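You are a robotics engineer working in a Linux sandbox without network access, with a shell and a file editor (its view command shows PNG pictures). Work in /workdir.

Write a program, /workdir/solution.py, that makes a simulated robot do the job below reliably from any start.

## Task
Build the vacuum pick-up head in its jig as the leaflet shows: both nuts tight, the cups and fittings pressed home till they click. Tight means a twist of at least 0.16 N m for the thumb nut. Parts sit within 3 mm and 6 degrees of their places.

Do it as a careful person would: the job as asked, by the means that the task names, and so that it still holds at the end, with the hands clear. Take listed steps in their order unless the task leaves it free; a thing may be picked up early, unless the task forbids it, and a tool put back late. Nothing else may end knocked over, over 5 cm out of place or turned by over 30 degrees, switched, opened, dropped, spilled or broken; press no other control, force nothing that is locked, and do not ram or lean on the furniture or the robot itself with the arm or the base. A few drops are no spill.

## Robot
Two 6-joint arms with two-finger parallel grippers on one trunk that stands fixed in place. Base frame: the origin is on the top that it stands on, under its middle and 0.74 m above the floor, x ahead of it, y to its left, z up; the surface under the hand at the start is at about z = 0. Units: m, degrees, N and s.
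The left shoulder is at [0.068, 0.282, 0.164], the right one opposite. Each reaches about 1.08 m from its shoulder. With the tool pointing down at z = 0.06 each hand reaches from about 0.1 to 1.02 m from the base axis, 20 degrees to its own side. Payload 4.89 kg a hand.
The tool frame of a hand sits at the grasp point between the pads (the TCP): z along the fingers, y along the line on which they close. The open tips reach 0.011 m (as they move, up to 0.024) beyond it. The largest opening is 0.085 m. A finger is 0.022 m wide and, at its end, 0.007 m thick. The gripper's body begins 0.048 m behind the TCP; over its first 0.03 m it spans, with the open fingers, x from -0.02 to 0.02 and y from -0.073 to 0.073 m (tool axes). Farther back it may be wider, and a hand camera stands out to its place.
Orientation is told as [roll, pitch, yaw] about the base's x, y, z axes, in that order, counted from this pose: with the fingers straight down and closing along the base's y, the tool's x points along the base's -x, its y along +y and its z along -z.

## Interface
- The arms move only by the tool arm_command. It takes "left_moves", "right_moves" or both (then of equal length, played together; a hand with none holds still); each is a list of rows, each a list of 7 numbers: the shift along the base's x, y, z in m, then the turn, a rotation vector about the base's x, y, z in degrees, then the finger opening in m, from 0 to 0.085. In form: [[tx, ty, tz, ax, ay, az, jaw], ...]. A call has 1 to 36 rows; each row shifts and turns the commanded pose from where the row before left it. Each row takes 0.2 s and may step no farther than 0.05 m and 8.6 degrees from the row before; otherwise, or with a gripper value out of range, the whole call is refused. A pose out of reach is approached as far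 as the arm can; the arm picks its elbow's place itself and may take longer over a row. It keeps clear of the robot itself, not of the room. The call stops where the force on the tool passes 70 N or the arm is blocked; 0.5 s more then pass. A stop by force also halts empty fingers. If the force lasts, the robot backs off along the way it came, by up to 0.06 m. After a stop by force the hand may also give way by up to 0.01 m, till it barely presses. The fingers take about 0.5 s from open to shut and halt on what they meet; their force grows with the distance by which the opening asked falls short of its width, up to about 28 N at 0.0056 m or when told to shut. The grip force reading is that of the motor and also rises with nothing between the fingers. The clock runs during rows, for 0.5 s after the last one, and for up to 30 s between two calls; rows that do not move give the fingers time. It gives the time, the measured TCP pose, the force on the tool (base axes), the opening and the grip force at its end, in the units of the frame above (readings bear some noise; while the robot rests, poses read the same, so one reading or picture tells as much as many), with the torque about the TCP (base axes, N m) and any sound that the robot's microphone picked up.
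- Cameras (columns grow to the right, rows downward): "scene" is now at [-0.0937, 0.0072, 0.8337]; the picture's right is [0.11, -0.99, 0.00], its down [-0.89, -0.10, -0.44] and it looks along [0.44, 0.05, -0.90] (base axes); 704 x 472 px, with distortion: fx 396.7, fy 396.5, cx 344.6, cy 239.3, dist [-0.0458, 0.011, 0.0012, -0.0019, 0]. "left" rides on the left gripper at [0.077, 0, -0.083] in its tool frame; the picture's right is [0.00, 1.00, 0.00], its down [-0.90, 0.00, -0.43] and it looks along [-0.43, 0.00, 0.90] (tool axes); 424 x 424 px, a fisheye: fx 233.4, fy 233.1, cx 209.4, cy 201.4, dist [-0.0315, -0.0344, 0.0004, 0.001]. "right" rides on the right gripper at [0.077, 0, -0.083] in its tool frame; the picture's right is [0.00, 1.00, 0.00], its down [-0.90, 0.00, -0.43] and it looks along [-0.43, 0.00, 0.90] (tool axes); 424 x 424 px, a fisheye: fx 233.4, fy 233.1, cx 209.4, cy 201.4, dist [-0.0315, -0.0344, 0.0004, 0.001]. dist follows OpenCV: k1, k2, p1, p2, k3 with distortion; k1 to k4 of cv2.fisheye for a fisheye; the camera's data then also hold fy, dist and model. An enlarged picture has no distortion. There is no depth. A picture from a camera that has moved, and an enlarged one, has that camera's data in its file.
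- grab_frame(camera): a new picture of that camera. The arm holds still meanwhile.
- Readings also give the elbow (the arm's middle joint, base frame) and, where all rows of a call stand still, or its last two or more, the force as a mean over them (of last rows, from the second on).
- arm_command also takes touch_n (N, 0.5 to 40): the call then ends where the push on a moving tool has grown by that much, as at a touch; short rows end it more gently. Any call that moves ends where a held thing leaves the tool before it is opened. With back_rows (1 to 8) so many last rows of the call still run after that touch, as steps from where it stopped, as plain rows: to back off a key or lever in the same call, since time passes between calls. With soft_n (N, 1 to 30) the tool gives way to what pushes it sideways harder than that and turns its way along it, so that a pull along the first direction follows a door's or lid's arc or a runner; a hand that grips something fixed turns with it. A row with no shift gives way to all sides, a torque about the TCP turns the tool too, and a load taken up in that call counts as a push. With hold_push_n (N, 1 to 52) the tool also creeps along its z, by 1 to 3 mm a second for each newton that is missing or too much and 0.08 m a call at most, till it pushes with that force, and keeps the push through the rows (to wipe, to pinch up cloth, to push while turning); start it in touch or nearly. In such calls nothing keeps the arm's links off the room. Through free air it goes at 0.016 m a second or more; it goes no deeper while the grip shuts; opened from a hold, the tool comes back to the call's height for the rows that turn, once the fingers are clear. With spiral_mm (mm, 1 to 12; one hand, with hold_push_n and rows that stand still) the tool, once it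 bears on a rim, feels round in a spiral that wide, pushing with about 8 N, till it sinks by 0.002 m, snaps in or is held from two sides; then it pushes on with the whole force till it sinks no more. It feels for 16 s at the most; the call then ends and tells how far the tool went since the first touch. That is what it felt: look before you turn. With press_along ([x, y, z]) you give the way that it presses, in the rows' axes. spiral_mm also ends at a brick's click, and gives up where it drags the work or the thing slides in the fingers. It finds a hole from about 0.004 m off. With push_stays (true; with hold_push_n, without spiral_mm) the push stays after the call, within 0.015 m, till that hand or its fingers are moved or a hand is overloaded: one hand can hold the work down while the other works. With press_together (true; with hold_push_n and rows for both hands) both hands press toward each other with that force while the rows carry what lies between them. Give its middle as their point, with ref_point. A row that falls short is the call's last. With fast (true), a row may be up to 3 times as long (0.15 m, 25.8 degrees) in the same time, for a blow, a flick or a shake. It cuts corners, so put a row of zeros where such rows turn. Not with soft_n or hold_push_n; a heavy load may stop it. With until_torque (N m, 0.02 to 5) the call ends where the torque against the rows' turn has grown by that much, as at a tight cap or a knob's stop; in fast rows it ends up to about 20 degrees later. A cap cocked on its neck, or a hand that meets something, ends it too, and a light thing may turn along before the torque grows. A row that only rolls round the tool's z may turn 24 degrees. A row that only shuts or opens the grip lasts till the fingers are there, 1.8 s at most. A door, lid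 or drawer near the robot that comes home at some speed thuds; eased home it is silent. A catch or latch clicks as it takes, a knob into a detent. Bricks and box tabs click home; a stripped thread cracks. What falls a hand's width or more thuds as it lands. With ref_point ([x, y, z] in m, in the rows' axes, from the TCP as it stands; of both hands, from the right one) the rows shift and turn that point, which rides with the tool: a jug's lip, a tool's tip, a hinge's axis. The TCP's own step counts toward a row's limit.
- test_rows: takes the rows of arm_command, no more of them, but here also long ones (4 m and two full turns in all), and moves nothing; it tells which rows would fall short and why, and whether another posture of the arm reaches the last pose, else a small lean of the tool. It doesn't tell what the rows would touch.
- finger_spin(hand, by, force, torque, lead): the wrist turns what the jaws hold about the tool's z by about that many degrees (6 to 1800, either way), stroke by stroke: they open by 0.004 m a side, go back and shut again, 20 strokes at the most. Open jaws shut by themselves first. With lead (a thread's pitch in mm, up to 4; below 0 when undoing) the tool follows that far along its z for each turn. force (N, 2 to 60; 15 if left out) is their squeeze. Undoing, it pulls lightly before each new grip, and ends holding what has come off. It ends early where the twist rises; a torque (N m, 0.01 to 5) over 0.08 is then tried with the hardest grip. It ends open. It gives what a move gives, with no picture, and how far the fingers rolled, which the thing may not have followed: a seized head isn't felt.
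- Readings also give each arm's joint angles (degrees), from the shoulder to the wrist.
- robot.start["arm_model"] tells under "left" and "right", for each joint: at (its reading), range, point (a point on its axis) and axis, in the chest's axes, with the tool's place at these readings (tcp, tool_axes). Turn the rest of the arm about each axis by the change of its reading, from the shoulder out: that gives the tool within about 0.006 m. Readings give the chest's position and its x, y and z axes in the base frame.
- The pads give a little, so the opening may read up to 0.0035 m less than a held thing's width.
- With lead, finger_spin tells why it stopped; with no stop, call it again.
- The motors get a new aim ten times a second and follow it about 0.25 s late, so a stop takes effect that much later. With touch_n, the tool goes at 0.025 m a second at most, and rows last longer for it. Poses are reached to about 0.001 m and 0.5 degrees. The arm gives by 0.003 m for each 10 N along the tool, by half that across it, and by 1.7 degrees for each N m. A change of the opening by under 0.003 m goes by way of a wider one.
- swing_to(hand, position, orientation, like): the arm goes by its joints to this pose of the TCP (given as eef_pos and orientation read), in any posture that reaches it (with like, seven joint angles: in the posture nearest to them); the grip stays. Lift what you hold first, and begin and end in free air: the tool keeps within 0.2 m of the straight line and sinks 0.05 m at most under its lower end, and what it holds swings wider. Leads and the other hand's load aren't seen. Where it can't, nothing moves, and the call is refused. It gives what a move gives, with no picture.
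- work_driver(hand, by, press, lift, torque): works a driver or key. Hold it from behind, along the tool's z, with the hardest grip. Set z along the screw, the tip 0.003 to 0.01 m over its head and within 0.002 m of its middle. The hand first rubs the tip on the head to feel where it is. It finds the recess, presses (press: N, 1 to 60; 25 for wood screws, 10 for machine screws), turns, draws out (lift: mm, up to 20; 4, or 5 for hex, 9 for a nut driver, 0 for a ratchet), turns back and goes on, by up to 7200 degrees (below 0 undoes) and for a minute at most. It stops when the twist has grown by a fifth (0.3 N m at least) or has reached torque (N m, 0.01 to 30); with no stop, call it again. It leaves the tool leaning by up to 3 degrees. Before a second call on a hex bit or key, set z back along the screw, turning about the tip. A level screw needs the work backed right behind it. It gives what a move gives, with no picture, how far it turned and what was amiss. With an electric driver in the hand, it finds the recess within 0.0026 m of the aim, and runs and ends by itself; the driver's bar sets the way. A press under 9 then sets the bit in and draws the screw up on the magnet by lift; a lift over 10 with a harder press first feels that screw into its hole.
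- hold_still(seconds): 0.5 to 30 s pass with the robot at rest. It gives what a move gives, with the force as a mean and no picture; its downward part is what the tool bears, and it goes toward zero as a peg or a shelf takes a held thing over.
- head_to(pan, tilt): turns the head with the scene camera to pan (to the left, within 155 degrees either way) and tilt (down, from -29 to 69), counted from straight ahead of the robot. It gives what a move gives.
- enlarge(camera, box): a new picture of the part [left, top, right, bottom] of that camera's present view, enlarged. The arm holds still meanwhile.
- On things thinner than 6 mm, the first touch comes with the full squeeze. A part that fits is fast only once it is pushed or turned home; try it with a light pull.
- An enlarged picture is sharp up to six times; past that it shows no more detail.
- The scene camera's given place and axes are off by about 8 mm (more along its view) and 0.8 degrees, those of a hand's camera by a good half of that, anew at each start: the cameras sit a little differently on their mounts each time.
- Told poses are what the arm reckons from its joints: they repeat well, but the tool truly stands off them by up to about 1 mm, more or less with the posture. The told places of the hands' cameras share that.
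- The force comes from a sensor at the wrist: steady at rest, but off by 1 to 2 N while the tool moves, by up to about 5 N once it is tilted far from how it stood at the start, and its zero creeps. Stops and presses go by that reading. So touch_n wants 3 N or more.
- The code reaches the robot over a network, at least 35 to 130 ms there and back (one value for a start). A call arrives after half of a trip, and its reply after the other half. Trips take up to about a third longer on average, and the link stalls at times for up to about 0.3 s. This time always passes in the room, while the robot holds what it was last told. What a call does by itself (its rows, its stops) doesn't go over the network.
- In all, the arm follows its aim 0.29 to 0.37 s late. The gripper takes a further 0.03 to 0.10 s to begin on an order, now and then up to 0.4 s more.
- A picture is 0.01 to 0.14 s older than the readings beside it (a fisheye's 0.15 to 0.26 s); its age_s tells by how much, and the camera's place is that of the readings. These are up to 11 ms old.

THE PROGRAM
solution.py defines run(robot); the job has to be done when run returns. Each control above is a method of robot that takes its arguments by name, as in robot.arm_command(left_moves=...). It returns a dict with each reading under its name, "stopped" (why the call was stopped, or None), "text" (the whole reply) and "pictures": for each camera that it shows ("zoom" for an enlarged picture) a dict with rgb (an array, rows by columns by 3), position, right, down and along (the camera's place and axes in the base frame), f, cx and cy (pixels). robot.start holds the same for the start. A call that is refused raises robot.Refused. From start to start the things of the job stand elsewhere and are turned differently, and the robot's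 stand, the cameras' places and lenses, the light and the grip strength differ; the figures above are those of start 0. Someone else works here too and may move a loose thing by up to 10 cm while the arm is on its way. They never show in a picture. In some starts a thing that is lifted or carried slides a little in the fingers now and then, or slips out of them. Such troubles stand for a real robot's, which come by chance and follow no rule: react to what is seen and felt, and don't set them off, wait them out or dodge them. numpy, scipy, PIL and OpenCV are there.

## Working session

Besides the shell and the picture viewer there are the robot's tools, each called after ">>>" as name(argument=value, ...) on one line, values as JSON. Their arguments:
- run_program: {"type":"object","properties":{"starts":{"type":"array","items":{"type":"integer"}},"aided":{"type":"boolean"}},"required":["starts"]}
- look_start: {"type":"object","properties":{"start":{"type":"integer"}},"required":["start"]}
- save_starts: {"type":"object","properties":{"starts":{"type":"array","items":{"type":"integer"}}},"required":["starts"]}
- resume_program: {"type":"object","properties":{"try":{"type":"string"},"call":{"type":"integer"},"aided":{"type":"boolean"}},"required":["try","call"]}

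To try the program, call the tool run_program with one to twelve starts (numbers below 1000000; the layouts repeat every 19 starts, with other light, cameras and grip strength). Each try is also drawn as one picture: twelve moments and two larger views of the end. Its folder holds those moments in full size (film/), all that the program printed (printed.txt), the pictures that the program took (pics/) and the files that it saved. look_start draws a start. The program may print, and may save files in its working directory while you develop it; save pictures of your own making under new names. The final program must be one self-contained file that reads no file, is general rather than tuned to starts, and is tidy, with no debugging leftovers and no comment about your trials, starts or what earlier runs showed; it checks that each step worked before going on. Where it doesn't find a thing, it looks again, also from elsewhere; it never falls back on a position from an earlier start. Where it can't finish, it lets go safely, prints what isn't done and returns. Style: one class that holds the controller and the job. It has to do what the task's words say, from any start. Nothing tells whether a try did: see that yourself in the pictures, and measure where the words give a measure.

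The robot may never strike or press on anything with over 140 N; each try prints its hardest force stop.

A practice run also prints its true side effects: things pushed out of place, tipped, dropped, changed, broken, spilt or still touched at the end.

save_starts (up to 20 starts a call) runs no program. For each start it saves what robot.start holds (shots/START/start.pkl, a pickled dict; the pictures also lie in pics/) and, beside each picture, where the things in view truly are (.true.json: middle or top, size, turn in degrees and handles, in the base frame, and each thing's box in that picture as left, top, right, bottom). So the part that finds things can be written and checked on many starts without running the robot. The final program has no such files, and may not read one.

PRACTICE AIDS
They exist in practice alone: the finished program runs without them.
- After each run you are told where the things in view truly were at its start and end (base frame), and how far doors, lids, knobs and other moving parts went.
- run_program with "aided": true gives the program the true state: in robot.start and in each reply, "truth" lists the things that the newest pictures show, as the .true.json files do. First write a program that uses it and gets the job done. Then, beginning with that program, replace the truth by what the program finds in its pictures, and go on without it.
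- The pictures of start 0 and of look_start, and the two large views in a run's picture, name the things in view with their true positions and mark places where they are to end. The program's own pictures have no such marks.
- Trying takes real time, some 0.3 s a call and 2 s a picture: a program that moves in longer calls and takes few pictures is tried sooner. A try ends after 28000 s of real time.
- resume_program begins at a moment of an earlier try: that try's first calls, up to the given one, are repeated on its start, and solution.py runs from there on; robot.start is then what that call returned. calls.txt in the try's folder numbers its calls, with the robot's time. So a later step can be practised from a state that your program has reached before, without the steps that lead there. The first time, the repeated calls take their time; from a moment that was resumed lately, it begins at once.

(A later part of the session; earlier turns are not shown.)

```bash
        if self.feel_to(plan.tool, 6) > 0.002:
            self.blocked.append(plan.tool)
            raise Setback("the fingers met something on their way down")
        self.set_jaw(0)
        if self.opening() < 0.003 or (plan.final and not -0.004 < self.opening() - plan.width < 0.003):
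            raise Setback("the fingers did not close on it")
        inverse = np.linalg.inv(plan.tool)
        miss = carried(inverse, self.pose()[:3, 3]) * (1, 0, 1)
        self.held = Record(kind=kind, pose=rigid(place=-miss) @ inverse @ pose, plan=plan)
        self.lifted.add(kind)

    def lift(self):
        """Lifts the held thing, slowly at first, till it passes over the rest."""
        here = self.pose()
        rise = self.headroom() - min(carried(pose, corners(low, high))[:, 2].min()
                                     for pose, low, high in boxes_of(self.held.kind, self.held_pose()))
        if rise > 0.002:
            self.move(raised(here, 0.012), step=0.006)
            self.move(lifted(raised(here, 0.012), max(0, rise - 0.012)))

    def release(self, play=0.005):
        if self.held:
            self.astray, self.held = self.held_pose()[:3, 3], None
        self.set_jaw(self.opening() + play)
        self.move(raised(self.pose(), 0.045), step=0.015)

    def free_spot(self):
        """The tool's pose that sets the held round part on open table, with room to take it up again."""
        kind, rest, obstacles = self.held.kind, self.held.plan.rest, self.obstacles()
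        spots = [spot for spot in grid(np.arange(0.30, 0.47, 0.02), np.arange(-0.46, 0.47, 0.04), [0.005])
                 if 0.43 < span(spot, self.foot[self.hand]) < 0.75 and gap(spot[None], obstacles) > 0.06]
        turns = (0, 20, -20, 40, -40) if rest > 35 else (0, 30, -30, 60, -60, 90, -90, 120, -120)
        for spot, turn in product(sorted(spots, key=lambda spot: span(spot, self.pose()[:3, 3])), turns):
            tool = rigid(tool_axes(self.arm_bearing(spot) + turn, rest))
            part = tool @ self.held.pose
            surface = rims(kind, part)
            tool[:3, 3] = *(spot - surface.mean(0))[:2], -surface[:, 2].min()
            again = grasp_pose(spot, bearing(-part[:3, 2]), PITCH_RANGE[0] * (lean(part) > 30), 0.02)
            if (min(self.room(pose, 0.04, obstacles) for pose in (tool, again)) > 0.015
                    and self.reachable([raised(tool, 0.025), tool], self.headroom() + 0.06)):
                return tool
        raise Setback("there is no free spot to set it down")

    def set_down(self):
        """Sets the held thing down: a round part on open table, a long one where it came from."""
        self.lift()
        tool = self.free_spot() if self.held.kind in ROUND else self.held.plan.tool
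        self.go(raised(tool, 0.025), max(self.pose()[2, 3], self.headroom() + 0.06), step=0.025)
        if self.feel_to(raised(tool, 0.004), 4) < 0.002 and not self.now["stopped"]:
            self.feel_to(raised(tool, -0.004), 4, step=0.001)
        self.release(0.010)

    def get_clear(self):
        """Empties the working hand and draws it back from the work."""
        if self.held:
            self.set_down()
        if self.hand and self.pose()[2, 3] < 0.11:
            if self.jaw[self.hand] == 0:
                self.set_jaw(self.opening() + 0.005)
            self.move(lifted(self.pose(), 0.125 - self.pose()[2, 3]), step=0.02)

    def fetch_long(self, kind):
        """Takes the manifold or the cover by its long sides and lifts it."""
        thing = LONG[kind]

        def grasp(pose):
            turn = 180 * (abs(wrapped(self.lengthwise(pose) - bearing(pose[:3, 0]))) > 90)
            tools = [pose @ grasp_pose(np.add(thing.bite, (along, 0, 0)), turn, 0, thing.width)
                     for along in (0, 0.02, -0.02, 0.04, -0.04)]
            tools = [tool for tool in tools if all(apart(tool, other)[0] > 0.008 for other in self.blocked)] or tools
            return max(tools, key=lambda tool: min(0.002, self.room(tool, thing.width + 0.016, self.obstacles())))

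        pose, far = self.approach(kind)
        self.jaw[self.hand] = thing.width + 0.016
        self.move(raised(grasp(pose), 0.055))
        views = [far, self.look_at(kind, pose, 0.012)]
        if kind in self.lifted:
            pose, share = fit(views, OUTLINES[kind], pose, (0.005, 0.005, 0.005, 5, 5, 2), (0.008, 0.004, 0.002, 0.001))
        else:
            pose, share = fit(views, OUTLINES[kind], pose, (0.003, 0.003, 0, 0, 0, 2), (0.003, 0.0015, 0.0007))
        if share < 0.55:
            raise Setback("it is not where it was")
        self.grip(kind, pose, Record(tool=grasp(pose), width=thing.width, final=True))
        self.lift()

    def fetch_round(self, kind):
        """Grips the next part of a kind, ready for its seat; one that has fallen over is stood up first."""
        part = ROUND[kind]
        for _ in range(6):
            astray = len(self.seen[kind]) < len(self.to_do(kind))
            pose = self.hunt(kind) if astray else self.seen[kind].pop(0)
            self.astray = pose[:3, 3]
            plan = self.plan_grasp(kind, pose)
            rise = rims(kind, pose)[:, 2].max() + 0.02 - carried(plan.tool, finger_points(plan.opening))[:, 2].min()
            self.go(lifted(plan.tool, rise), self.headroom() + 0.03)
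            if not astray:
                view = self.look_at(kind, pose, 0.02)
                floor = 0.001 + BOARD_TOP * (part.foot > 0)
                found, score = matched(view, pose, kind, 0.012)
                found, _ = fit([view], round_outline(kind, floor), found, (0.003, 0.003, 0, 0, 0, 0))
                _, share = fit([view], round_outline(kind, floor, whole=True), found, (1e-4, 1e-4, 0, 0, 0, 0), (0.0007,))
                shift = found[:3, 3] - pose[:3, 3]
                if score < 0.55 or share < 0.5 or np.linalg.norm(shift) > 0.009:
                    raise Setback("it is not where it was")
                if np.linalg.norm(shift) > 0.004:
                    self.seen[kind].insert(0, found)
                    continue
                pose, plan.tool = found, rigid(place=shift) @ plan.tool
            if plan.final:
                pose = pose @ level((0, 0, 0), tool_angles(np.linalg.inv(pose) @ plan.tool)[0])
            self.grip(kind, pose, plan)
            if plan.final:
                return
            self.set_down()
        raise Setback("it could not be stood up")

    def check_held(self, step):
        """Makes sure that the round part sits in the fingers as it was taken."""
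        kind, pose = step[0], self.held_pose()
        view = self.look_at(kind, pose, 0.008)
        pose = view.tool @ self.held.pose
        found, share = fit([view], round_outline(kind, whole=True), pose, (0.002, 0.0005, 0, 0, 3, 0))
        middle = (0, 0, np.mean(ROUND[kind].painted))
        if share < 0.45 or np.linalg.norm(carried(found, middle) - carried(pose, middle)) > 0.0015 or apart(found, pose)[1] > 5:
            self.shifts[step] += 1
            if self.shifts[step] <= 2:
                raise Setback("it has shifted in the fingers")

    # ------------------------------------------------------------ the job
    def lower_long(self, target, entry):
        """Carries the held manifold or cover over its place and lowers it till it is home."""
        kind = self.held.kind
        for _ in range(3):
            self.lift()
            self.go(self.tool_for(raised(target(), max(entry + 0.015, self.held_pose()[2, 3] - target()[2, 3]))),
                    self.pose()[2, 3], step=0.02)
            view = self.look_at(kind, self.held_pose(), 0.014)
            pose, share = fit([view], OUTLINES[kind], view.tool @ self.held.pose, (0.003, 0.0005, 0.002, 0.5, 4, 0.5),
                              (0.008, 0.003, 0.0015, 0.0007))
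            if share < 0.55:
                raise Setback("it has shifted in the fingers")
            self.held.pose = np.linalg.inv(view.tool) @ pose
            if self.built:
                self.track_manifold()
            self.settle(self.tool_for(target()), entry + np.array([0.006, 0.0045, 0.003]))
            if self.feel_to(self.tool_for(raised(target(), -0.002)), 10) < 0.005:
                return self.release(0.012)
        raise Setback("it does not go down into its place")

    def seat_manifold(self, step):
        if not self.calibrated:
            self.manifold, _ = self.approach("manifold")
            self.calibrate()
            self.seen["manifold"] = [self.manifold]
        if self.jig is None:
            self.measure_jig()
        nest = self.jig @ rigid(place=JIG_NEST)
        self.fetch_long("manifold")
        self.lower_long(lambda: nest, 0.019)
        self.move(raised(self.pose(), 0.03))
        view = self.look_at("manifold", nest, 0.012)
        pose, share = fit([view], ring_outline, nest, (0.002, 0.002, 0.002, 0.5, 1, 1), (0.004, 0.002, 0.001, 0.0007))
        if share < 0.55 or np.any(np.greater(apart(pose, nest), (0.0025, 2))):
            raise Setback("it does not sit in the jig")
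        self.manifold = nest
        self.track_manifold()
        self.built.append(step)

    def seat_cover(self, step):
        self.fetch_long("cover")
        if self.held_pose()[:3, 0] @ self.manifold[:3, 0] < 0:
            self.held.pose = self.held.pose @ level((0, 0, 0), 180)
        self.lower_long(lambda: self.seat(step), SEAT["cover"][0])
        self.move(raised(self.pose(), 0.05))
        view = self.look_at("cover", self.seat(step), 0.012)
        pose, share = fit([view], cover_outline, self.seat(step), (0.001, 0.001, 0.002, 0, 1, 0.5), (0.003, 0.0015, 0.0007))
        if share < 0.45 or np.any(np.greater(apart(pose, self.seat(step)), (0.0025, 2))):
            raise Setback("it does not lie flat on the manifold")
        self.built.append(step)

    def depth(self):
        """The height of the held part's foot over the manifold."""
        return self.held_pose()[2, 3] - self.manifold[2, 3]

    def feel_for_hole(self, force):
        self.play(self.hand, [self.pose()] * 2, hold_push_n=force, spiral_mm=4, press_along=[0, 0, -1])

    def drop_in(self, step):
        """Lowers a buffer or a stem into its bore."""
        z = max(SEAT[step[0]][1] - 0.001, -0.006)
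        self.feel_to(self.tool_for(self.seat(step, z)), 6)
        if self.depth() > -0.003:
            self.feel_for_hole(8)
        if self.depth() > -0.003:
            raise Setback("it does not go into its bore")
        self.release()

    def press_home(self, step):
        """Presses a fitting or a cup till it clicks; the closed fingers finish what the grip cannot."""
        entry, home = SEAT[step[0]]
        self.clicked = False
        for force in (6, 14, 25):
            self.feel_to(self.tool_for(self.seat(step, home - 0.002 - 0.0003 * force)), force)
            if force == 14 and not self.clicked and self.depth() > entry - 0.002:
                self.feel_for_hole(16)
                if not self.clicked and self.depth() > entry - 0.001:
                    raise Setback("it does not go into its seat")
            if self.clicked and (force > 6 or self.depth() < home + 0.001):
                break
        self.release()
        if not self.clicked:
            top = grasp_pose(carried(self.seat(step), (0, 0, ROUND[step[0]].length)), bearing(self.manifold[:3, 1]), 0, 0)
            self.jaw[self.hand] = 0
            self.move(raised(top, 0.03))
            self.feel_to(raised(top, -0.014), 35, step=0.002)
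            self.release(0.025)

    def tighten(self, step):
        """Runs a nut down its stud and tightens it."""
        home = self.tool_for(self.seat(step))
        self.feel_to(home, 4)
        self.held = None
        for _ in range(8):
            self.now = self.robot.finger_spin(hand=self.hand, by=720, lead=NUT_LEAD, torque=NUT_TORQUE)
            self.jaw[self.hand] = self.opening()
            height = self.pose()[2, 3] - home[2, 3]
            if "torque asked" in str(self.now["stopped"]):
                if height < 0.004:
                    return self.release()
                self.now = self.robot.finger_spin(hand=self.hand, by=-360, lead=-NUT_LEAD)
                height = self.pose()[2, 3] - home[2, 3]
            self.move(raised(home, max(0, height)))
        raise Setback("it does not come tight")

    def seat_round(self, step):
        kind = step[0]
        entry = SEAT[kind][0]
        self.fetch_round(kind)
        entered = [other for other in self.to_do(kind)
                   if span(self.held_pose()[:3, 3], self.seat(other)[:3, 3]) < 0.003 and self.depth() < entry + 0.001]
        if entered:
            step = entered[0]
            turn = bearing(self.held_pose()[:3, 0]) - bearing(self.seat(step)[:3, 0])
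            self.held.pose = self.held.pose @ level((0, 0, 0), -turn)
        else:
            self.lift()
            self.go(self.tool_for(self.seat(step, entry + 0.02)), self.pose()[2, 3], step=0.025)
            self.track_manifold()
            self.check_held(step)
            self.settle(self.tool_for(self.seat(step, entry)), (0.005, 0.003))
        self.astray = self.seat(step)[:3, 3]
        {"buffer": self.drop_in, "stem": self.drop_in, "nut": self.tighten}.get(kind, self.press_home)(step)
        if not self.sits(self.look_at(kind, self.seat(step), 0.02), step):
            raise Setback("it does not sit as it should")
        self.built.append(step)

    def build(self):
        """Does the leaflet's steps in turn; one that fails is tried again."""
        tries, failed = Counter(), False
        while self.to_do() and tries[self.to_do()[0]] < PATIENCE:
            step = self.to_do()[0]
            tries[step] += 1
            try:
                if not self.seen:
                    for hand in SIDE:
                        self.park(hand)
                    self.survey()
                if failed:
                    self.get_clear()
                    if step[0] in ("buffer", "stem"):
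                        self.recount(step[0])
                    failed = False
                if step == (self.to_do() or [None])[0]:
                    {"manifold": self.seat_manifold, "cover": self.seat_cover}.get(step[0], self.seat_round)(step)
            except (Setback, self.robot.Refused) as setback:
                print(f"{step[0]}: {setback}")
                failed = True

    def finish(self):
        """Leaves the hands empty and clear of the work, and tells what is not done."""
        try:
            self.get_clear()
        except (Setback, self.robot.Refused):
            if self.held:
                self.held = None
                self.feel_to(raised(self.pose(), -self.pose()[2, 3]), 5)
                self.set_jaw(self.opening() + 0.012)
        if self.hand:
            self.play(self.hand, self.path(self.hand, self.pose(), lifted(self.pose(), 0.1)))
        missing = ", ".join(f"{count} {kind}" for kind, count in Counter(step[0] for step in self.to_do()).items())
        print(f"Not in place: {missing}." if missing else "The pick-up head is built.")


def run(robot):
    builder = HeadBuilder(robot)
    try:
        builder.build()
    finally:
        builder.finish()
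E
python3 -c "import main"; wc -l main.py; awk 'length>128' main.py
```

```text
1430 main.py
        for place in [(0.38, y) for y in (0.42, 0.21, 0)] + [(0.15, y) for y in (0.22, 0, -0.22)] + [(0.38, -0.21), (0.38, -0.42)]:
```

```bash
cd /workdir && ls && ls dev runs | head -100 && cat mk.sh && cat dev/tail.py && cat dev/pv.py
```

```text
dev
main.py
mk.sh
pics
runs
shots
solution.py
start0
dev:
base.py
corrR.npy
e1.py
e2.py
e3.py
e4.py
est.py
g1.py
g2.py
g3.py
g4.py
g5.py
g6.py
g7.py
g8.py
inhand.py
lay.py
main_v1.py
mont.py
pv.py
sits.py
tail.py
vis.py
x1.py
x2.py
x3.py
x4.py

runs:
002_start0
003_start0
004_start0
005_start0
006_start0
007_start1
007_start10
007_start13
007_start15
007_start4
007_start9
008_start0
008_start13
008_start4
009_start0
009_start4
010_start0
010_start1
011_start1
012_start1
012_start2
012_start3
012_start4
012_start5
012_start6
012_start7
012_start8
013_start0
013_start10
013_start11
013_start12
013_start15
013_start3
013_start5
013_start8
#!/bin/bash
cd /workdir; cat main.py dev/tail.py $@ > solution.py


# ======== development harness ========
import pickle, time, traceback
np.set_printoptions(suppress=True, linewidth=200, precision=4)
LOG = open('log.txt', 'w')
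def log(*a):
    print(*a, file=LOG, flush=True)
def pv(T):
    return f"[{T[0,3]*1e3:.1f} {T[1,3]*1e3:.1f} {T[2,3]*1e3:.1f}] ypr{np.round(Rotation.from_matrix(T[:3,:3]).as_euler('ZYX',degrees=True),1)}"
class Spy:
    def __init__(s, r): s.r = r; s.start = r.start; s.Refused = r.Refused; s.n = 0; s.keys = set()
    def __getattr__(s, name):
        def call(**kw):
            out = getattr(s.r, name)(**kw); s.n += 1
            if name in ('arm_command', 'finger_spin', 'hold_still'):
                h = kw.get('hand') or ('left' if 'left_moves' in kw else 'right' if 'right_moves' in kw else getattr(s, 'h', 'right')); s.h = h
                rows = kw.get(h + '_moves', [[0] * 7])
                opts = {k: v for k, v in kw.items() if not k.endswith('_moves')}
                extra = [l for l in out['text'].split('\n') if not l.startswith(('t:', 'left_', 'right_', 'chest', 'head pan', 'stopped in', 'left joints', 'right joints', 'truth'))]
                log(f"#{s.n} t{out['t']} {name[:4]} {h[0]} n{len(rows)} j{rows[-1][6]*1e3:.0f} {opts or ''} -> {np.round(np.array(out[h+'_eef_pos'])*1e3,1).tolist()} {out[h+'_orientation']} F{out[h+'_ft_force']} M{out[h+'_moment']} w{out[h+'_grip_width']*1e3:.1f} g{out[h+'_grip_force']}", (out['stopped'] or '').replace('the force on the tool changed by as much as was asked; the commanded pose now lies on the row\'s line, as far along as the tool got','TOUCH'), *extra)
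                new = set(out) - s.keys; s.keys |= new
                if new and s.n > 1: log('KEYS', {k: out[k] for k in new})
            elif name == 'test_rows':
                log(f"#{s.n} test", out['text'][:110])
            return out
        return call
class Dev(HeadBuilder):
    nv = 0
    def view_of(self, camera, picture):
        v = super().view_of(camera, picture); v.n = self.robot.n
        pickle.dump({**{k: x for k, x in vars(v).items() if k not in ('rgb', 'paints')}, 'raw': np.asarray(picture['rgb']), 'gain': self.gain[camera]}, open(f'v{v.n:04d}.pkl', 'wb'))
        return v
    def fit(self, views, outline_of, pose, slack, *a, **k):
        out, share = super().fit(views, outline_of, pose, slack, *a, **k)
        d = np.linalg.inv(pose) @ out
        log(f"   fit v{[v.n for v in views]} {getattr(outline_of,'__name__','')} share {share:.2f} pose {pv(out)} delta {pv(d)}")
        for v in views:
            im = np.clip(v.rgb, 0, 255).astype(np.uint8)[:, :, ::-1].copy()
            m = self.find_edges(v, out, outline_of(v, out), 0.0007)
            if m:
                for p in project(v, carried(out, m.points)): cv2.circle(im, tuple(np.round(p * 8).astype(int)), 6, (0, 255, 0), -1, cv2.LINE_AA, 3)
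            cv2.imwrite(f'f{v.n:04d}.png', im)
        return out, share
def run(robot):
    b = Dev(Spy(robot))
    try:
        experiment(b) if 'experiment' in globals() else b.build()
    except Exception:
        log(traceback.format_exc()); print(traceback.format_exc()[-600:])
import sys,pickle,cv2,numpy as np
sys.path.insert(0,'/workdir')
from main import *
def load(path):
    d=pickle.load(open(path,'rb')); v=Record(**d)
    v.rgb=cv2.GaussianBlur(v.raw.astype(np.float32),(0,0),0.9)*v.gain; v.paints=paints(v.rgb); return v
def bgr(v,gamma=1.0):
    return (255*np.clip(v.raw*v.gain/255,0,1)**gamma).astype(np.uint8)[:,:,::-1].copy()
def sheet(ims,out,cols,size):
    ims=[cv2.resize(i,(size,size),interpolation=cv2.INTER_AREA if size<i.shape[0] else cv2.INTER_CUBIC) for i in ims]
    while len(ims)%cols: ims.append(np.zeros_like(ims[0]))
    cv2.imwrite(out,np.vstack([np.hstack(ims[i:i+cols]) for i in range(0,len(ims),cols)]))
def label(im,t):
    cv2.putText(im,t,(3,14),cv2.FONT_HERSHEY_SIMPLEX,0.5,(0,255,255),1,cv2.LINE_AA); return im
if __name__=='__main__':
    run=sys.argv[1]; cols=int(sys.argv[2]); size=int(sys.argv[3])
    sheet([label(bgr(load(f'/workdir/runs/{run}/v{int(n):04d}.pkl'),0.7),n) for n in sys.argv[4:]],'/tmp/m.png',cols,size)
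```

```bash
cd /workdir && sed -n 1,480p main.py
```

```text
"""Builds the vacuum pick-up head in its jig, in the order of the leaflet."""
from collections import Counter
from itertools import product
from types import SimpleNamespace as Record

import cv2
import numpy as np
from scipy.optimize import least_squares
from scipy.spatial.transform import Rotation

# ---------------------------------------------------------------- the robot
SIDE = {"left": 1, "right": -1}
OTHER = {"left": "right", "right": "left"}
WRIST_OFFSET = 0.134            # how far the tool hangs beside the arm's plane
POINTING_DOWN = np.diag([-1.0, 1.0, -1.0])
CAMERA_PLACE = np.array([0.077, 0.0, -0.083])
CAMERA_AXES = Rotation.from_euler("ZX", [90, -25.48], degrees=True).as_matrix()
FINGER_HALF_WIDTH = 0.011
PAD_LENGTH = 0.0375
WIDE_OPEN = 0.085
PITCH_RANGE = (-33, 66)         # beyond these the camera or the palm comes down on the table
PATIENCE = 8                    # tries for one step of the leaflet

# ---------------------------------------------------------------- the things
# The manifold's frame: the middle of its top between the studs, x along it, y toward the ports.
BORES = (-0.06, -0.02, 0.02, 0.06)
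STUDS = (-0.1, 0.1)
PORTS = ((-0.054, "fitting"), (-0.018, "fitting"), (0.018, "sensor"), (0.054, "silencer"))
PORT_ROW = 0.029
RING_RADII = (0.011, 0.006)
COVER_SIZE = (0.224, 0.030, 0.006)
JIG_SIZE = (0.268, 0.092)
JIG_SCREW = (0.1242, 0.0375)
JIG_NEST = (0, -0.0103, 0.026)  # the manifold's place in the jig's frame
BOARD_SIZE = (0.190, 0.104)
BOARD_TOP = 0.014
BOARD_POCKETS = (0.138, 0.052)  # the span of a board's two rows of pockets
WOOD = np.array([1.0, 0.8, 0.55])

# The boxes (low corner, high corner) that things fill, in their own frames.
BOXES = {
    "manifold": [((-0.115, -0.017, -0.026), (0.115, 0.017, 0)), ((-0.072, 0.017, -0.026), (0.072, 0.041, 0))],
    "cover": [((-0.112, -0.015, 0), (0.112, 0.015, 0.006))],
    "jig": [((-0.134, -0.046, -0.008), (0.134, 0.046, 0))]
           + [((x - 0.039, -0.035, 0), (x + 0.039, 0.014, 0.010)) for x in (-0.085, 0.085)],
    "board": [((-0.095, -0.052, -BOARD_TOP), (0.095, 0.052, 0))],
    "rests": [((x - 0.009, -0.032, -0.014), (x + 0.009, 0.032, 0)) for x in (-0.08, 0.08)],
}

# Long things: height is that of the frame where the thing is laid out, window what a picture of it
# has to hold, bite the fingertips' place and width what is between them.
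LONG = {
    "jig": Record(height=0.008, window=((-0.134, -0.046, 0), (0.134, 0.046, 0))),
    "manifold": Record(height=0.026, window=((-0.065, 0.018, 0), (0.065, 0.040, 0)), bite=(0, 0.012, -0.018), width=0.058),
    "cover": Record(height=0.014, window=BOXES["cover"][0], bite=(0, 0, 0.001), width=0.030),
}

# Round parts, upright: profile and holes are (height, radius) from the foot up; painted and waist are the
# heights that have the paint and that the pads can hold; foot is the foot's height where the part is
# laid out, bite the fingertips' height on it.
STUB = [(0, 0.003), (0.001, 0.004), (0.008, 0.004)]
ROUND = {
    "buffer": Record(paint="red", foot=0.010, width=0.014, bite=0.007, painted=(0, 0.016), waist=(0.001, 0.015), holes=[],
                     profile=[(0, 0.006), (0.001, 0.007), (0.015, 0.007), (0.016, 0.006)]),
    "stem": Record(paint="brass", foot=0.010, width=0.008, bite=0.012, painted=(0, 0.035), waist=(0.012, 0.028),
                   holes=[(0.035, 0.0011)],
                   profile=[(0, 0.0062), (0.0008, 0.007), (0.005, 0.007), (0.005, 0.004), (0.028, 0.004),
                            (0.028, 0.0025), (0.0342, 0.0025), (0.035, 0.0017)]),
    "nut": Record(paint="brass", foot=0.0, width=0.022, bite=0.004, painted=(0, 0.015), waist=(0.004, 0.015),
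                  holes=[(0, 0.0033), (0.015, 0.0033)],
                  profile=[(0, 0.0075), (0.004, 0.0075), (0.004, 0.0107), (0.0145, 0.0107), (0.015, 0.010)]),
    "fitting": Record(paint="blue", foot=0.006, width=0.016, bite=0.017, painted=(0.023, 0.029), waist=(0.008, 0.023),
                      holes=[(0.029, 0.003)],
                      profile=STUB + [(0.008, 0.0075), (0.0229, 0.0075), (0.023, 0.007), (0.0284, 0.007), (0.029, 0.0064)]),
    "sensor": Record(paint="orange", foot=0.006, width=0.018, bite=0.018, painted=(0.0081, 0.030), waist=(0.008, 0.030),
                     holes=[], profile=STUB + [(0.0081, 0.009), (0.030, 0.009), (0.0301, 0.008), (0.034, 0.008),
                                               (0.034, 0.006), (0.041, 0.006)]),
    "silencer": Record(paint="white", foot=0.006, width=0.0156, bite=0.020, painted=(0.014, 0.042), waist=(0.014, 0.040),
                       holes=[], profile=STUB + [(0.008, 0.008), (0.0139, 0.008), (0.014, 0.0078), (0.0405, 0.0078),
                                                 (0.042, 0.0063)]),
    "cup": Record(paint="green", foot=0.010, width=0.0205, bite=0.008, painted=(0, 0.023), waist=(0.011, 0.023),
                  holes=[(0, 0.0042)],
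                  profile=[(0, 0.007), (0.008, 0.007), (0.0115, 0.010), (0.014, 0.008), (0.0168, 0.0101), (0.0193, 0.008),
                           (0.023, 0.0105)]),
}
for _kind, _part in ROUND.items():
    _part.length, _part.radius = np.max(_part.profile, axis=0)
    BOXES[_kind] = [((-_part.radius, -_part.radius, 0), (_part.radius, _part.radius, _part.length))]
BOARDS = (("buffer", "stem"), ("cup", "fitting", "sensor", "silencer"))

# Where a part's foot first meets its seat and where it ends, in the manifold's frame.
SEAT = {"buffer": (0, -0.0215), "stem": (0, -0.0055), "cover": (0.0295, 0), "nut": (0.015, 0.006),
        "fitting": (0, -0.008), "sensor": (0, -0.008), "silencer": (0, -0.008), "cup": (0.0295, 0.0225)}
LEAFLET = ([("manifold", 0, 0)] + [(kind, x, 0) for kind in ("buffer", "stem") for x in BORES] + [("cover", 0, 0)]
           + [("nut", x, 0) for x in STUDS] + [(kind, x, PORT_ROW) for x, kind in PORTS] + [("cup", x, 0) for x in BORES])
NUT_TORQUE = 0.25
NUT_LEAD = 1.0


class Setback(Exception):
    """A step did not go as it should."""


# ---------------------------------------------------------------- geometry
def rigid(axes=np.eye(3), place=(0, 0, 0)):
    pose = np.eye(4)
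    pose[:3, :3], pose[:3, 3] = axes, place
    return pose


def level(place, yaw=0.0, pitch=0.0):
    return rigid(Rotation.from_euler("ZY", [yaw, pitch], degrees=True).as_matrix(), place)


def tool_axes(yaw, pitch=0.0, roll=0.0):
    return Rotation.from_euler("ZYX", [yaw, pitch, roll], degrees=True).as_matrix() @ POINTING_DOWN


def tool_angles(pose):
    return Rotation.from_matrix(pose[:3, :3] @ POINTING_DOWN).as_euler("ZYX", degrees=True)


def carried(pose, points):
    return np.asarray(points) @ pose[:3, :3].T + pose[:3, 3]


def nudged(pose, change):
    """The pose shifted and turned (radians) in its own axes."""
    return pose @ rigid(Rotation.from_rotvec(change[3:]).as_matrix(), change[:3])


def raised(pose, height):
    return rigid(place=(0, 0, height)) @ pose


def lifted(tool, height):
    """A tool's pose this much higher: drawn back along its fingers if they point nearly down."""
    return rigid(place=tool[:3, 2] / tool[2, 2] * height) @ tool if tool[2, 2] < -0.9 else raised(tool, height)


def apart(first, second):
    """How far two poses are apart, in m and in degrees."""
    turn = Rotation.from_matrix(first[:3, :3].T @ second[:3, :3]).magnitude()
    return np.linalg.norm(first[:3, 3] - second[:3, 3]), np.degrees(turn)


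def span(first, second):
    """The distance between two places as seen from above."""
    return np.hypot(first[0] - second[0], first[1] - second[1])


def wrapped(angle, period=360):
    return (angle + period / 2) % period - period / 2


def bearing(vector):
    return np.degrees(np.arctan2(vector[1], vector[0]))


def heading(angle):
    return np.array([np.cos(np.radians(angle)), np.sin(np.radians(angle)), 0.0])


def lean(pose):
    return np.degrees(np.arccos(np.clip(pose[2, 2], -1, 1)))


def grid(*axes):
    return np.array(list(product(*axes)))


def corners(low, high, margin=0.0):
    return grid(*zip(np.subtract(low, margin), np.add(high, margin)))


def circle(centre, radius, count=48, inward=False):
    """An outline: points, tangents and outward directions."""
    angles = np.arange(count) * 2 * np.pi / count
    out = np.stack([np.cos(angles), np.sin(angles), 0 * angles], 1)
    return np.stack([np.add(centre, radius * out), np.cross([0, 0, 1], out), -out if inward else out])


def line(start, end, out, count):
    points = np.linspace(start, end, count)
    along = (points[-1] - points[0]) / np.linalg.norm(points[-1] - points[0])
    return np.stack([points, np.tile(along, (count, 1)), np.tile(out, (count, 1))])


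def rectangle(length, width, z=0.0):
    x, y, corner = length / 2, width / 2, 0.003
    sides = [line((corner - x, s * y, z), (x - corner, s * y, z), (0, s, 0), 70) for s in (-1, 1)]
    return sides + [line((s * x, corner - y, z), (s * x, y - corner, z), (s, 0, 0), 24) for s in (-1, 1)]


def rims(kind, pose):
    """Points on the rims of a round part."""
    return carried(pose, np.concatenate([circle((0, 0, z), r, 16)[0] for z, r in ROUND[kind].profile]))


def boxes_of(kind, pose):
    return [(pose, low, high) for low, high in BOXES[kind]]


def gaps(points, boxes):
    """The least distance from the points to each of the boxes (pose, low corner, high corner)."""
    local = [((points - pose[:3, 3]) @ pose[:3, :3], low, high) for pose, low, high in boxes]
    return np.array([np.linalg.norm(np.maximum(np.maximum(low - p, p - high), 0), axis=-1).min() for p, low, high in local])


def gap(points, boxes):
    return gaps(points, boxes).min(initial=1.0)


# ---------------------------------------------------------------- the gripper
def tip_reach(opening):
    """How far the fingertips stand out beyond the tool's point at this opening."""
    return np.sqrt(0.05715 ** 2 - (opening / 2 - 0.006) ** 2) - 0.03285


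def grasp_pose(point, yaw, pitch, width):
    """The tool's pose that has its fingertips at this point when they close on this width."""
    axes = tool_axes(yaw, pitch)
    return rigid(axes, point - axes[:, 2] * tip_reach(width))


def finger_points(opening):
    """Points on the fingers, in the tool's frame."""
    rungs = [(0.011, 0, 0), (0.011, 0.0075, 0), (0.011, 0.0075, 0.009), (0.007, 0.012, 0.0065), (0.007, 0.015, 0.011),
             (0.011, 0.0075, 0.02), (0.007, 0.015, 0.025), (0.02, 0.02, 0.04), (0.02, 0.035, 0.04)]
    tip = tip_reach(opening)
    return np.array([[x * half, side * (opening / 2 + out), tip - back]
                     for half, out, back in rungs for x in (-1, -0.5, 0, 0.5, 1) for side in (-1, 1)])


def body_points():
    """Points on the palm, the camera and the wrist, in the tool's frame."""
    palm = grid((-0.02, 0, 0.02), np.linspace(-0.073, 0.073, 13), (-0.048, -0.063, -0.078))
    camera = carried(rigid(CAMERA_AXES, CAMERA_PLACE), grid((-0.016, 0, 0.016), (-0.016, 0, 0.016), (0.002, -0.014, -0.03)))
    wrist = [circle((0, 0, -z), 0.04 if z < 0.2 else 0.06, 16)[0] for z in np.arange(0.09, 0.33, 0.02)]
    return np.concatenate([palm, camera, *wrist])


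def gripper_boxes(tool, opening):
    """What the gripper hides from its own camera."""
    tip, inner, half = tip_reach(opening) + 0.001, opening / 2 - 0.0007, FINGER_HALF_WIDTH + 0.001
    boxes = [(tool, (-0.021, -0.075, -0.12), (0.021, 0.075, -0.03))]
    for side in (tool, tool @ level((0, 0, 0), 180)):
        boxes += [(side, (-half, inner, -0.03), (half, inner + 0.010, tip)),
                  (side, (-half, inner, -0.03), (half, inner + 0.018, tip - 0.018)),
                  (side, (-0.02, inner + 0.003, -0.03), (0.02, inner + 0.035, tip - PAD_LENGTH + 0.003))]
    return boxes


BODY = body_points()
TABLE = (np.eye(4), (-1, -1, -1), (1, 1, 0))
BEYOND = (level((0.51, 0, 0), 0, 30), (0, -0.33, 0), (0.3, 0.33, 0.35))     # behind the work area, where the leaflet leans


# ---------------------------------------------------------------- pictures
def project(view, points):
    local = (np.asarray(points) - view.pose[:3, 3]) @ view.pose[:3, :3]
    return local[..., :2] / np.maximum(local[..., 2:], 1e-3) * view.f + view.centre


def on_plane(view, pixels, z):
    flat = (np.asarray(pixels, float) - view.centre) / view.f
    rays = np.concatenate([flat, np.ones(flat.shape[:-1] + (1,))], -1) @ view.pose[:3, :3].T
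    return view.pose[:3, 3] + rays * (z - view.pose[2, 3]) / rays[..., 2:]


def pixels_per_metre(view, place):
    return view.f / np.linalg.norm(place - view.pose[:3, 3])


def sampled(image, pixels):
    return cv2.remap(image.astype(np.float32), pixels[None].astype(np.float32), None, cv2.INTER_LINEAR)[0]


def fill_hull(mask, pixels, value):
    hull = cv2.convexHull(np.round(np.clip(pixels, -5e3, 5e3) * 8).astype(np.int32))
    cv2.fillConvexPoly(mask, hull, int(value), shift=3)


def hidden(view, points):
    """Which points lie behind or in one of the view's boxes."""
    covered = np.zeros(len(points), bool)
    for pose, low, high in view.boxes:
        inverse = np.linalg.inv(pose)
        eye = carried(inverse, view.pose[:3, 3])
        rays = carried(inverse, points) - eye + 1e-12
        first, second = (np.asarray(low) - eye) / rays, (np.asarray(high) - eye) / rays
        enter, leave = np.minimum(first, second).max(1), np.maximum(first, second).min(1)
        covered |= (enter < leave) & (enter < 1) & (leave > 0)
    return covered


def paints(rgb):
    """Masks of the colours that the parts have, from a white-balanced picture."""
    red, green, blue = np.moveaxis(rgb + 4, -1, 0)
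    warm, cool, bright = np.log(red / green), np.log(blue / green), rgb.max(-1)
    lit = bright > 24
    return {"red": lit & (warm > 0.75) & (cool > -0.55),
            "orange": lit & (warm > 0.56) & (cool < -0.55) & (warm > 0.45 - 0.12 * cool),
            "brass": lit & (cool < -0.72) & (warm < 0.5 - 0.12 * cool),
            "green": (bright > 14) & (warm < -0.2) & (cool < 0.0),
            "blue": lit & (cool > 0.17) & (warm < 0.02),
            "white": (np.abs(warm - 0.06) < 0.16) & (cool > -0.27) & (cool < 0.1) & (bright > 70)}


def patches(view, mask, z, smallest):
    """The patches of a mask on the table, as if they lay flat at this height; cut tells that one may go on
    beyond the picture."""
    found = []
    mask = cv2.morphologyEx(mask.astype(np.uint8), cv2.MORPH_CLOSE, np.ones((3, 3), np.uint8))
    for contour in cv2.findContours(mask, cv2.RETR_EXTERNAL, cv2.CHAIN_APPROX_NONE)[0]:
        rim = (on_plane(view, contour[:, 0], z)[:, :2] * 1000).astype(np.float32)
        (x, y), sides, angle = cv2.minAreaRect(rim)
        area = cv2.contourArea(rim) / 1e6
        if area > smallest and -60 < x < 560 and abs(y) < 560:
            found.append(Record(place=np.array([x / 1000, y / 1000, z]), area=area, long=max(sides) / 1000,
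                                short=min(sides) / 1000, angle=wrapped(angle + 90 * (sides[1] > sides[0]) + 90, 180) - 90,
                                cut=contour.min() == 0 or (contour[:, 0] == view.size - 1).any()))
    return found


# ---------------------------------------------------------------- fitting outlines to pictures
def find_edges(view, pose, outline, reach):
    """Where the outline's points lie in the picture, searched square to it within reach."""
    (points, tangents, outward), colours = outline
    world = carried(pose, points)
    pixels = project(view, world)
    along = project(view, carried(pose, points + 1e-4 * tangents)) - pixels
    normals = along[:, ::-1] * [1, -1] / np.maximum(np.linalg.norm(along, axis=1, keepdims=True), 1e-9)
    normals *= np.sign(np.sum(normals * (project(view, carried(pose, points + 1e-4 * outward)) - pixels), 1))[:, None]
    keep = ((pixels > 5) & (pixels < view.size - 6)).all(1) & ~hidden(view, world)
    if keep.sum() < 8:
        return None
    points, pixels, normals, colours = points[keep], pixels[keep], normals[keep], colours[keep]
    scale = view.f / np.maximum((world[keep] - view.pose[:3, 3]) @ view.pose[:3, 2], 0.02)
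    half = int(2 * max(reach * np.median(scale), 2.5)) + 5
    steps = np.arange(-half, half + 1) / 2
    probes = (pixels[:, None] + steps[:, None] * normals[:, None]).astype(np.float32)
    shades = cv2.remap(view.rgb, probes, None, cv2.INTER_LINEAR, borderMode=cv2.BORDER_REPLICATE)
    slope = np.linalg.norm(shades[:, 6:-4] - shades[:, 4:-6], axis=-1)
    fits = np.ones(slope.shape)
    for colour in set(colours) - {""}:
        painted = cv2.remap(view.paints[colour].astype(np.uint8), probes[colours == colour], None, cv2.INTER_NEAREST)
        fits[colours == colour] = painted[:, :-10] * (1 - 0.75 * painted[:, 10:])
    best = np.clip((slope * fits).argmax(1), 1, slope.shape[1] - 2)
    index = np.arange(len(best))
    before, peak, after = (slope[index, best + k] for k in (-1, 0, 1))
    between = np.clip(0.5 * (before - after) / np.minimum(before - 2 * peak + after, -1e-6), -1, 1)
    found = (peak > 2.5) & (fits[index, best] > 0)
    edges = pixels + (steps[best + 5] + between / 2)[:, None] * normals
    return Record(view=view, sought=len(found), points=points[found], edges=edges[found],
                  normals=normals[found], scale=scale[found])


def fit(views, outline_of, pose, slack, reaches=(0.002, 0.001, 0.0007), mount_slack=(0,) * 6):
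    """Fits a thing's pose to the edges in the views; slack (m, degrees; own axes) tells how far it
    may be off. With mount_slack the camera's mount is fitted too. Returns the pose and the share
    of its outline that the pictures confirm."""
    slack = np.array([*slack, *mount_slack]) * np.tile([1, 1, 1, *np.radians([1, 1, 1])], 2)
    free, amounts = slack > 0, np.zeros(np.count_nonzero(slack))
    eyes = [view.pose for view in views]

    def posed(amounts):
        change = np.zeros(12)
        change[free] = amounts * slack[free]
        for view, eye in zip(views, eyes):
            view.pose = nudged(eye, change[6:])
        return nudged(pose, change[:6])

    def misses(amounts):
        trial = posed(amounts)
        return np.concatenate([np.sum((project(m.view, carried(trial, m.points)) - m.edges) * m.normals, 1) / m.scale
                               for m in matches])

    def cost(amounts):
        miss, soft = misses(amounts), reach / 4
        weight = np.sqrt(25 * len(views) / len(miss)) / 1e-4
        return np.r_[weight * soft * np.sign(miss) * np.sqrt(np.log1p((miss / soft) ** 2)), amounts]

    for reach in reaches:
        trial = posed(amounts)
        matches = [m for m in (find_edges(view, trial, outline_of(view, trial), reach) for view in views) if m]
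        if sum(len(m.points) for m in matches) < 12:
            return trial, 0.0
        amounts = least_squares(cost, amounts, max_nfev=25).x
    tolerance = np.maximum(0.0004, 1.2 / np.concatenate([m.scale for m in matches]))
    share = np.sum(np.abs(misses(amounts)) < tolerance) / sum(m.sought for m in matches)
    return posed(amounts), share


def joined(pieces):
    """One outline from (piece, colour of its inner side) pairs."""
    return (np.concatenate([piece for piece, _ in pieces], 1),
            np.array([colour for piece, colour in pieces for _ in range(piece.shape[1])], str))


def ring_outline(*_):
    return joined([(circle((x, PORT_ROW, 0), radius, inward=radius < 0.01), ROUND[kind].paint)
                   for x, kind in PORTS for radius in RING_RADII])


def cover_outline(view, pose):
    """The cover's frame is in the middle of its underside; a side that shows ends at the lower edge."""
    eye = carried(np.linalg.inv(pose), view.pose[:3, 3])
    return joined([(bottom if (eye - top[0, 0]) @ top[2, 0] > 0 else top, "blue")
                   for top, bottom in zip(rectangle(*COVER_SIZE), rectangle(*COVER_SIZE[:2]))])


def screw_outline(*_):
    return joined([(circle((x * JIG_SCREW[0], y * JIG_SCREW[1], 0), 0.004, 24), "") for x in (-1, 1) for y in (-1, 1)])


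def jig_outline(*_):
    return joined([(piece, "") for piece in rectangle(*JIG_SIZE, -0.0004) + [screw_outline()[0]]])


def board_outline(*_):
    return joined([(piece, "") for piece in rectangle(*BOARD_SIZE)])


OUTLINES = {"jig": jig_outline, "manifold": ring_outline, "cover": cover_outline}


def silhouette(view, pose, kind):
    """The mask of a round part's paint as the view would show it."""
    part = ROUND[kind]
    mask = np.zeros(view.size[::-1], np.uint8)
    circles = [project(view, carried(pose, circle((0, 0, z), r, 32)[0])) for z, r in part.profile]
    eye = carried(np.linalg.inv(pose), view.pose[:3, 3])
    heights = np.array(part.profile)[:, 0]
    middles = (heights[1:] + heights[:-1]) / 2
    for k in np.argsort(-np.abs(middles - eye[2])):
        fill_hull(mask, np.r_[circles[k], circles[k + 1]], part.painted[0] <= middles[k] <= part.painted[1])
    return mask


def round_outline(kind, floor=-1.0, whole=False):
    """The outline of a round part's paint above the floor; with whole, its other rims and sides too."""
    part = ROUND[kind]

    def outline(view, pose):
        eye = carried(np.linalg.inv(pose), view.pose[:3, 3])
        pieces = [circle((0, 0, z), r, int(r * 9000)) for z, r in part.profile + part.holes]
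        for (z0, r0), (z1, r1) in zip(part.profile, part.profile[1:]):
            if z1 - z0 < 0.002:
                continue
            cosine = (r0 + (r1 - r0) / (z1 - z0) * (eye[2] - z0)) / max(np.hypot(*eye[:2]), 1e-6)
            for side in (-1, 1) if abs(cosine) < 0.95 else ():
                out = heading(bearing(eye) + side * np.degrees(np.arccos(cosine)))
                pieces.append(line(r0 * out + (0, 0, z0), r1 * out + (0, 0, z1), out, int((z1 - z0) * 1400)))
        shape = np.concatenate(pieces, 1)
        points, _, outward = shape
        sight = (eye - points) / np.linalg.norm(eye - points, axis=1, keepdims=True)
        x, y, z = np.moveaxis(points + np.geomspace(0.0004, 0.04, 30)[:, None, None] * sight, -1, 0)
        in_sight = (np.hypot(x, y) > np.interp(z, *np.transpose(part.profile), 0, 0) - 1e-4).all(0)
        mask = silhouette(view, pose, kind)
        depth = cv2.distanceTransform(mask, cv2.DIST_L2, 3) + cv2.distanceTransform(1 - mask, cv2.DIST_L2, 3)
        world = carried(pose, points)
        pixels = project(view, world)
        outside = project(view, carried(pose, points + 0.0004 * outward)) - pixels
        outside = pixels + 2.5 * outside / np.maximum(np.linalg.norm(outside, axis=1, keepdims=True), 1e-9)
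        at, beyond = (tuple(np.clip(np.round(p), 0, view.size - 1).astype(int).T[::-1]) for p in (pixels, outside))
        painted = (points[:, 2] >= part.painted[0]) & (points[:, 2] <= part.painted[1])
        border, above = painted & (depth[at] < 1.5) & (mask[beyond] == 0), world[:, 2] > floor
        return joined([(shape[:, above & border], part.paint), (shape[:, above & in_sight & ~border & whole], "")])

    return outline


def overlap(view, pose, kind, margin=0):
    """How well a round part's paint agrees with the picture (1 at best), for shifts of up to margin pixels."""
    mask = silhouette(view, pose, kind)
    left, top, width, height = cv2.boundingRect(mask)
    if width == 0:
        return np.zeros((2 * margin + 1,) * 2, np.float32)
    rim = max(2, int(0.002 * pixels_per_metre(view, pose[:3, 3])))
```

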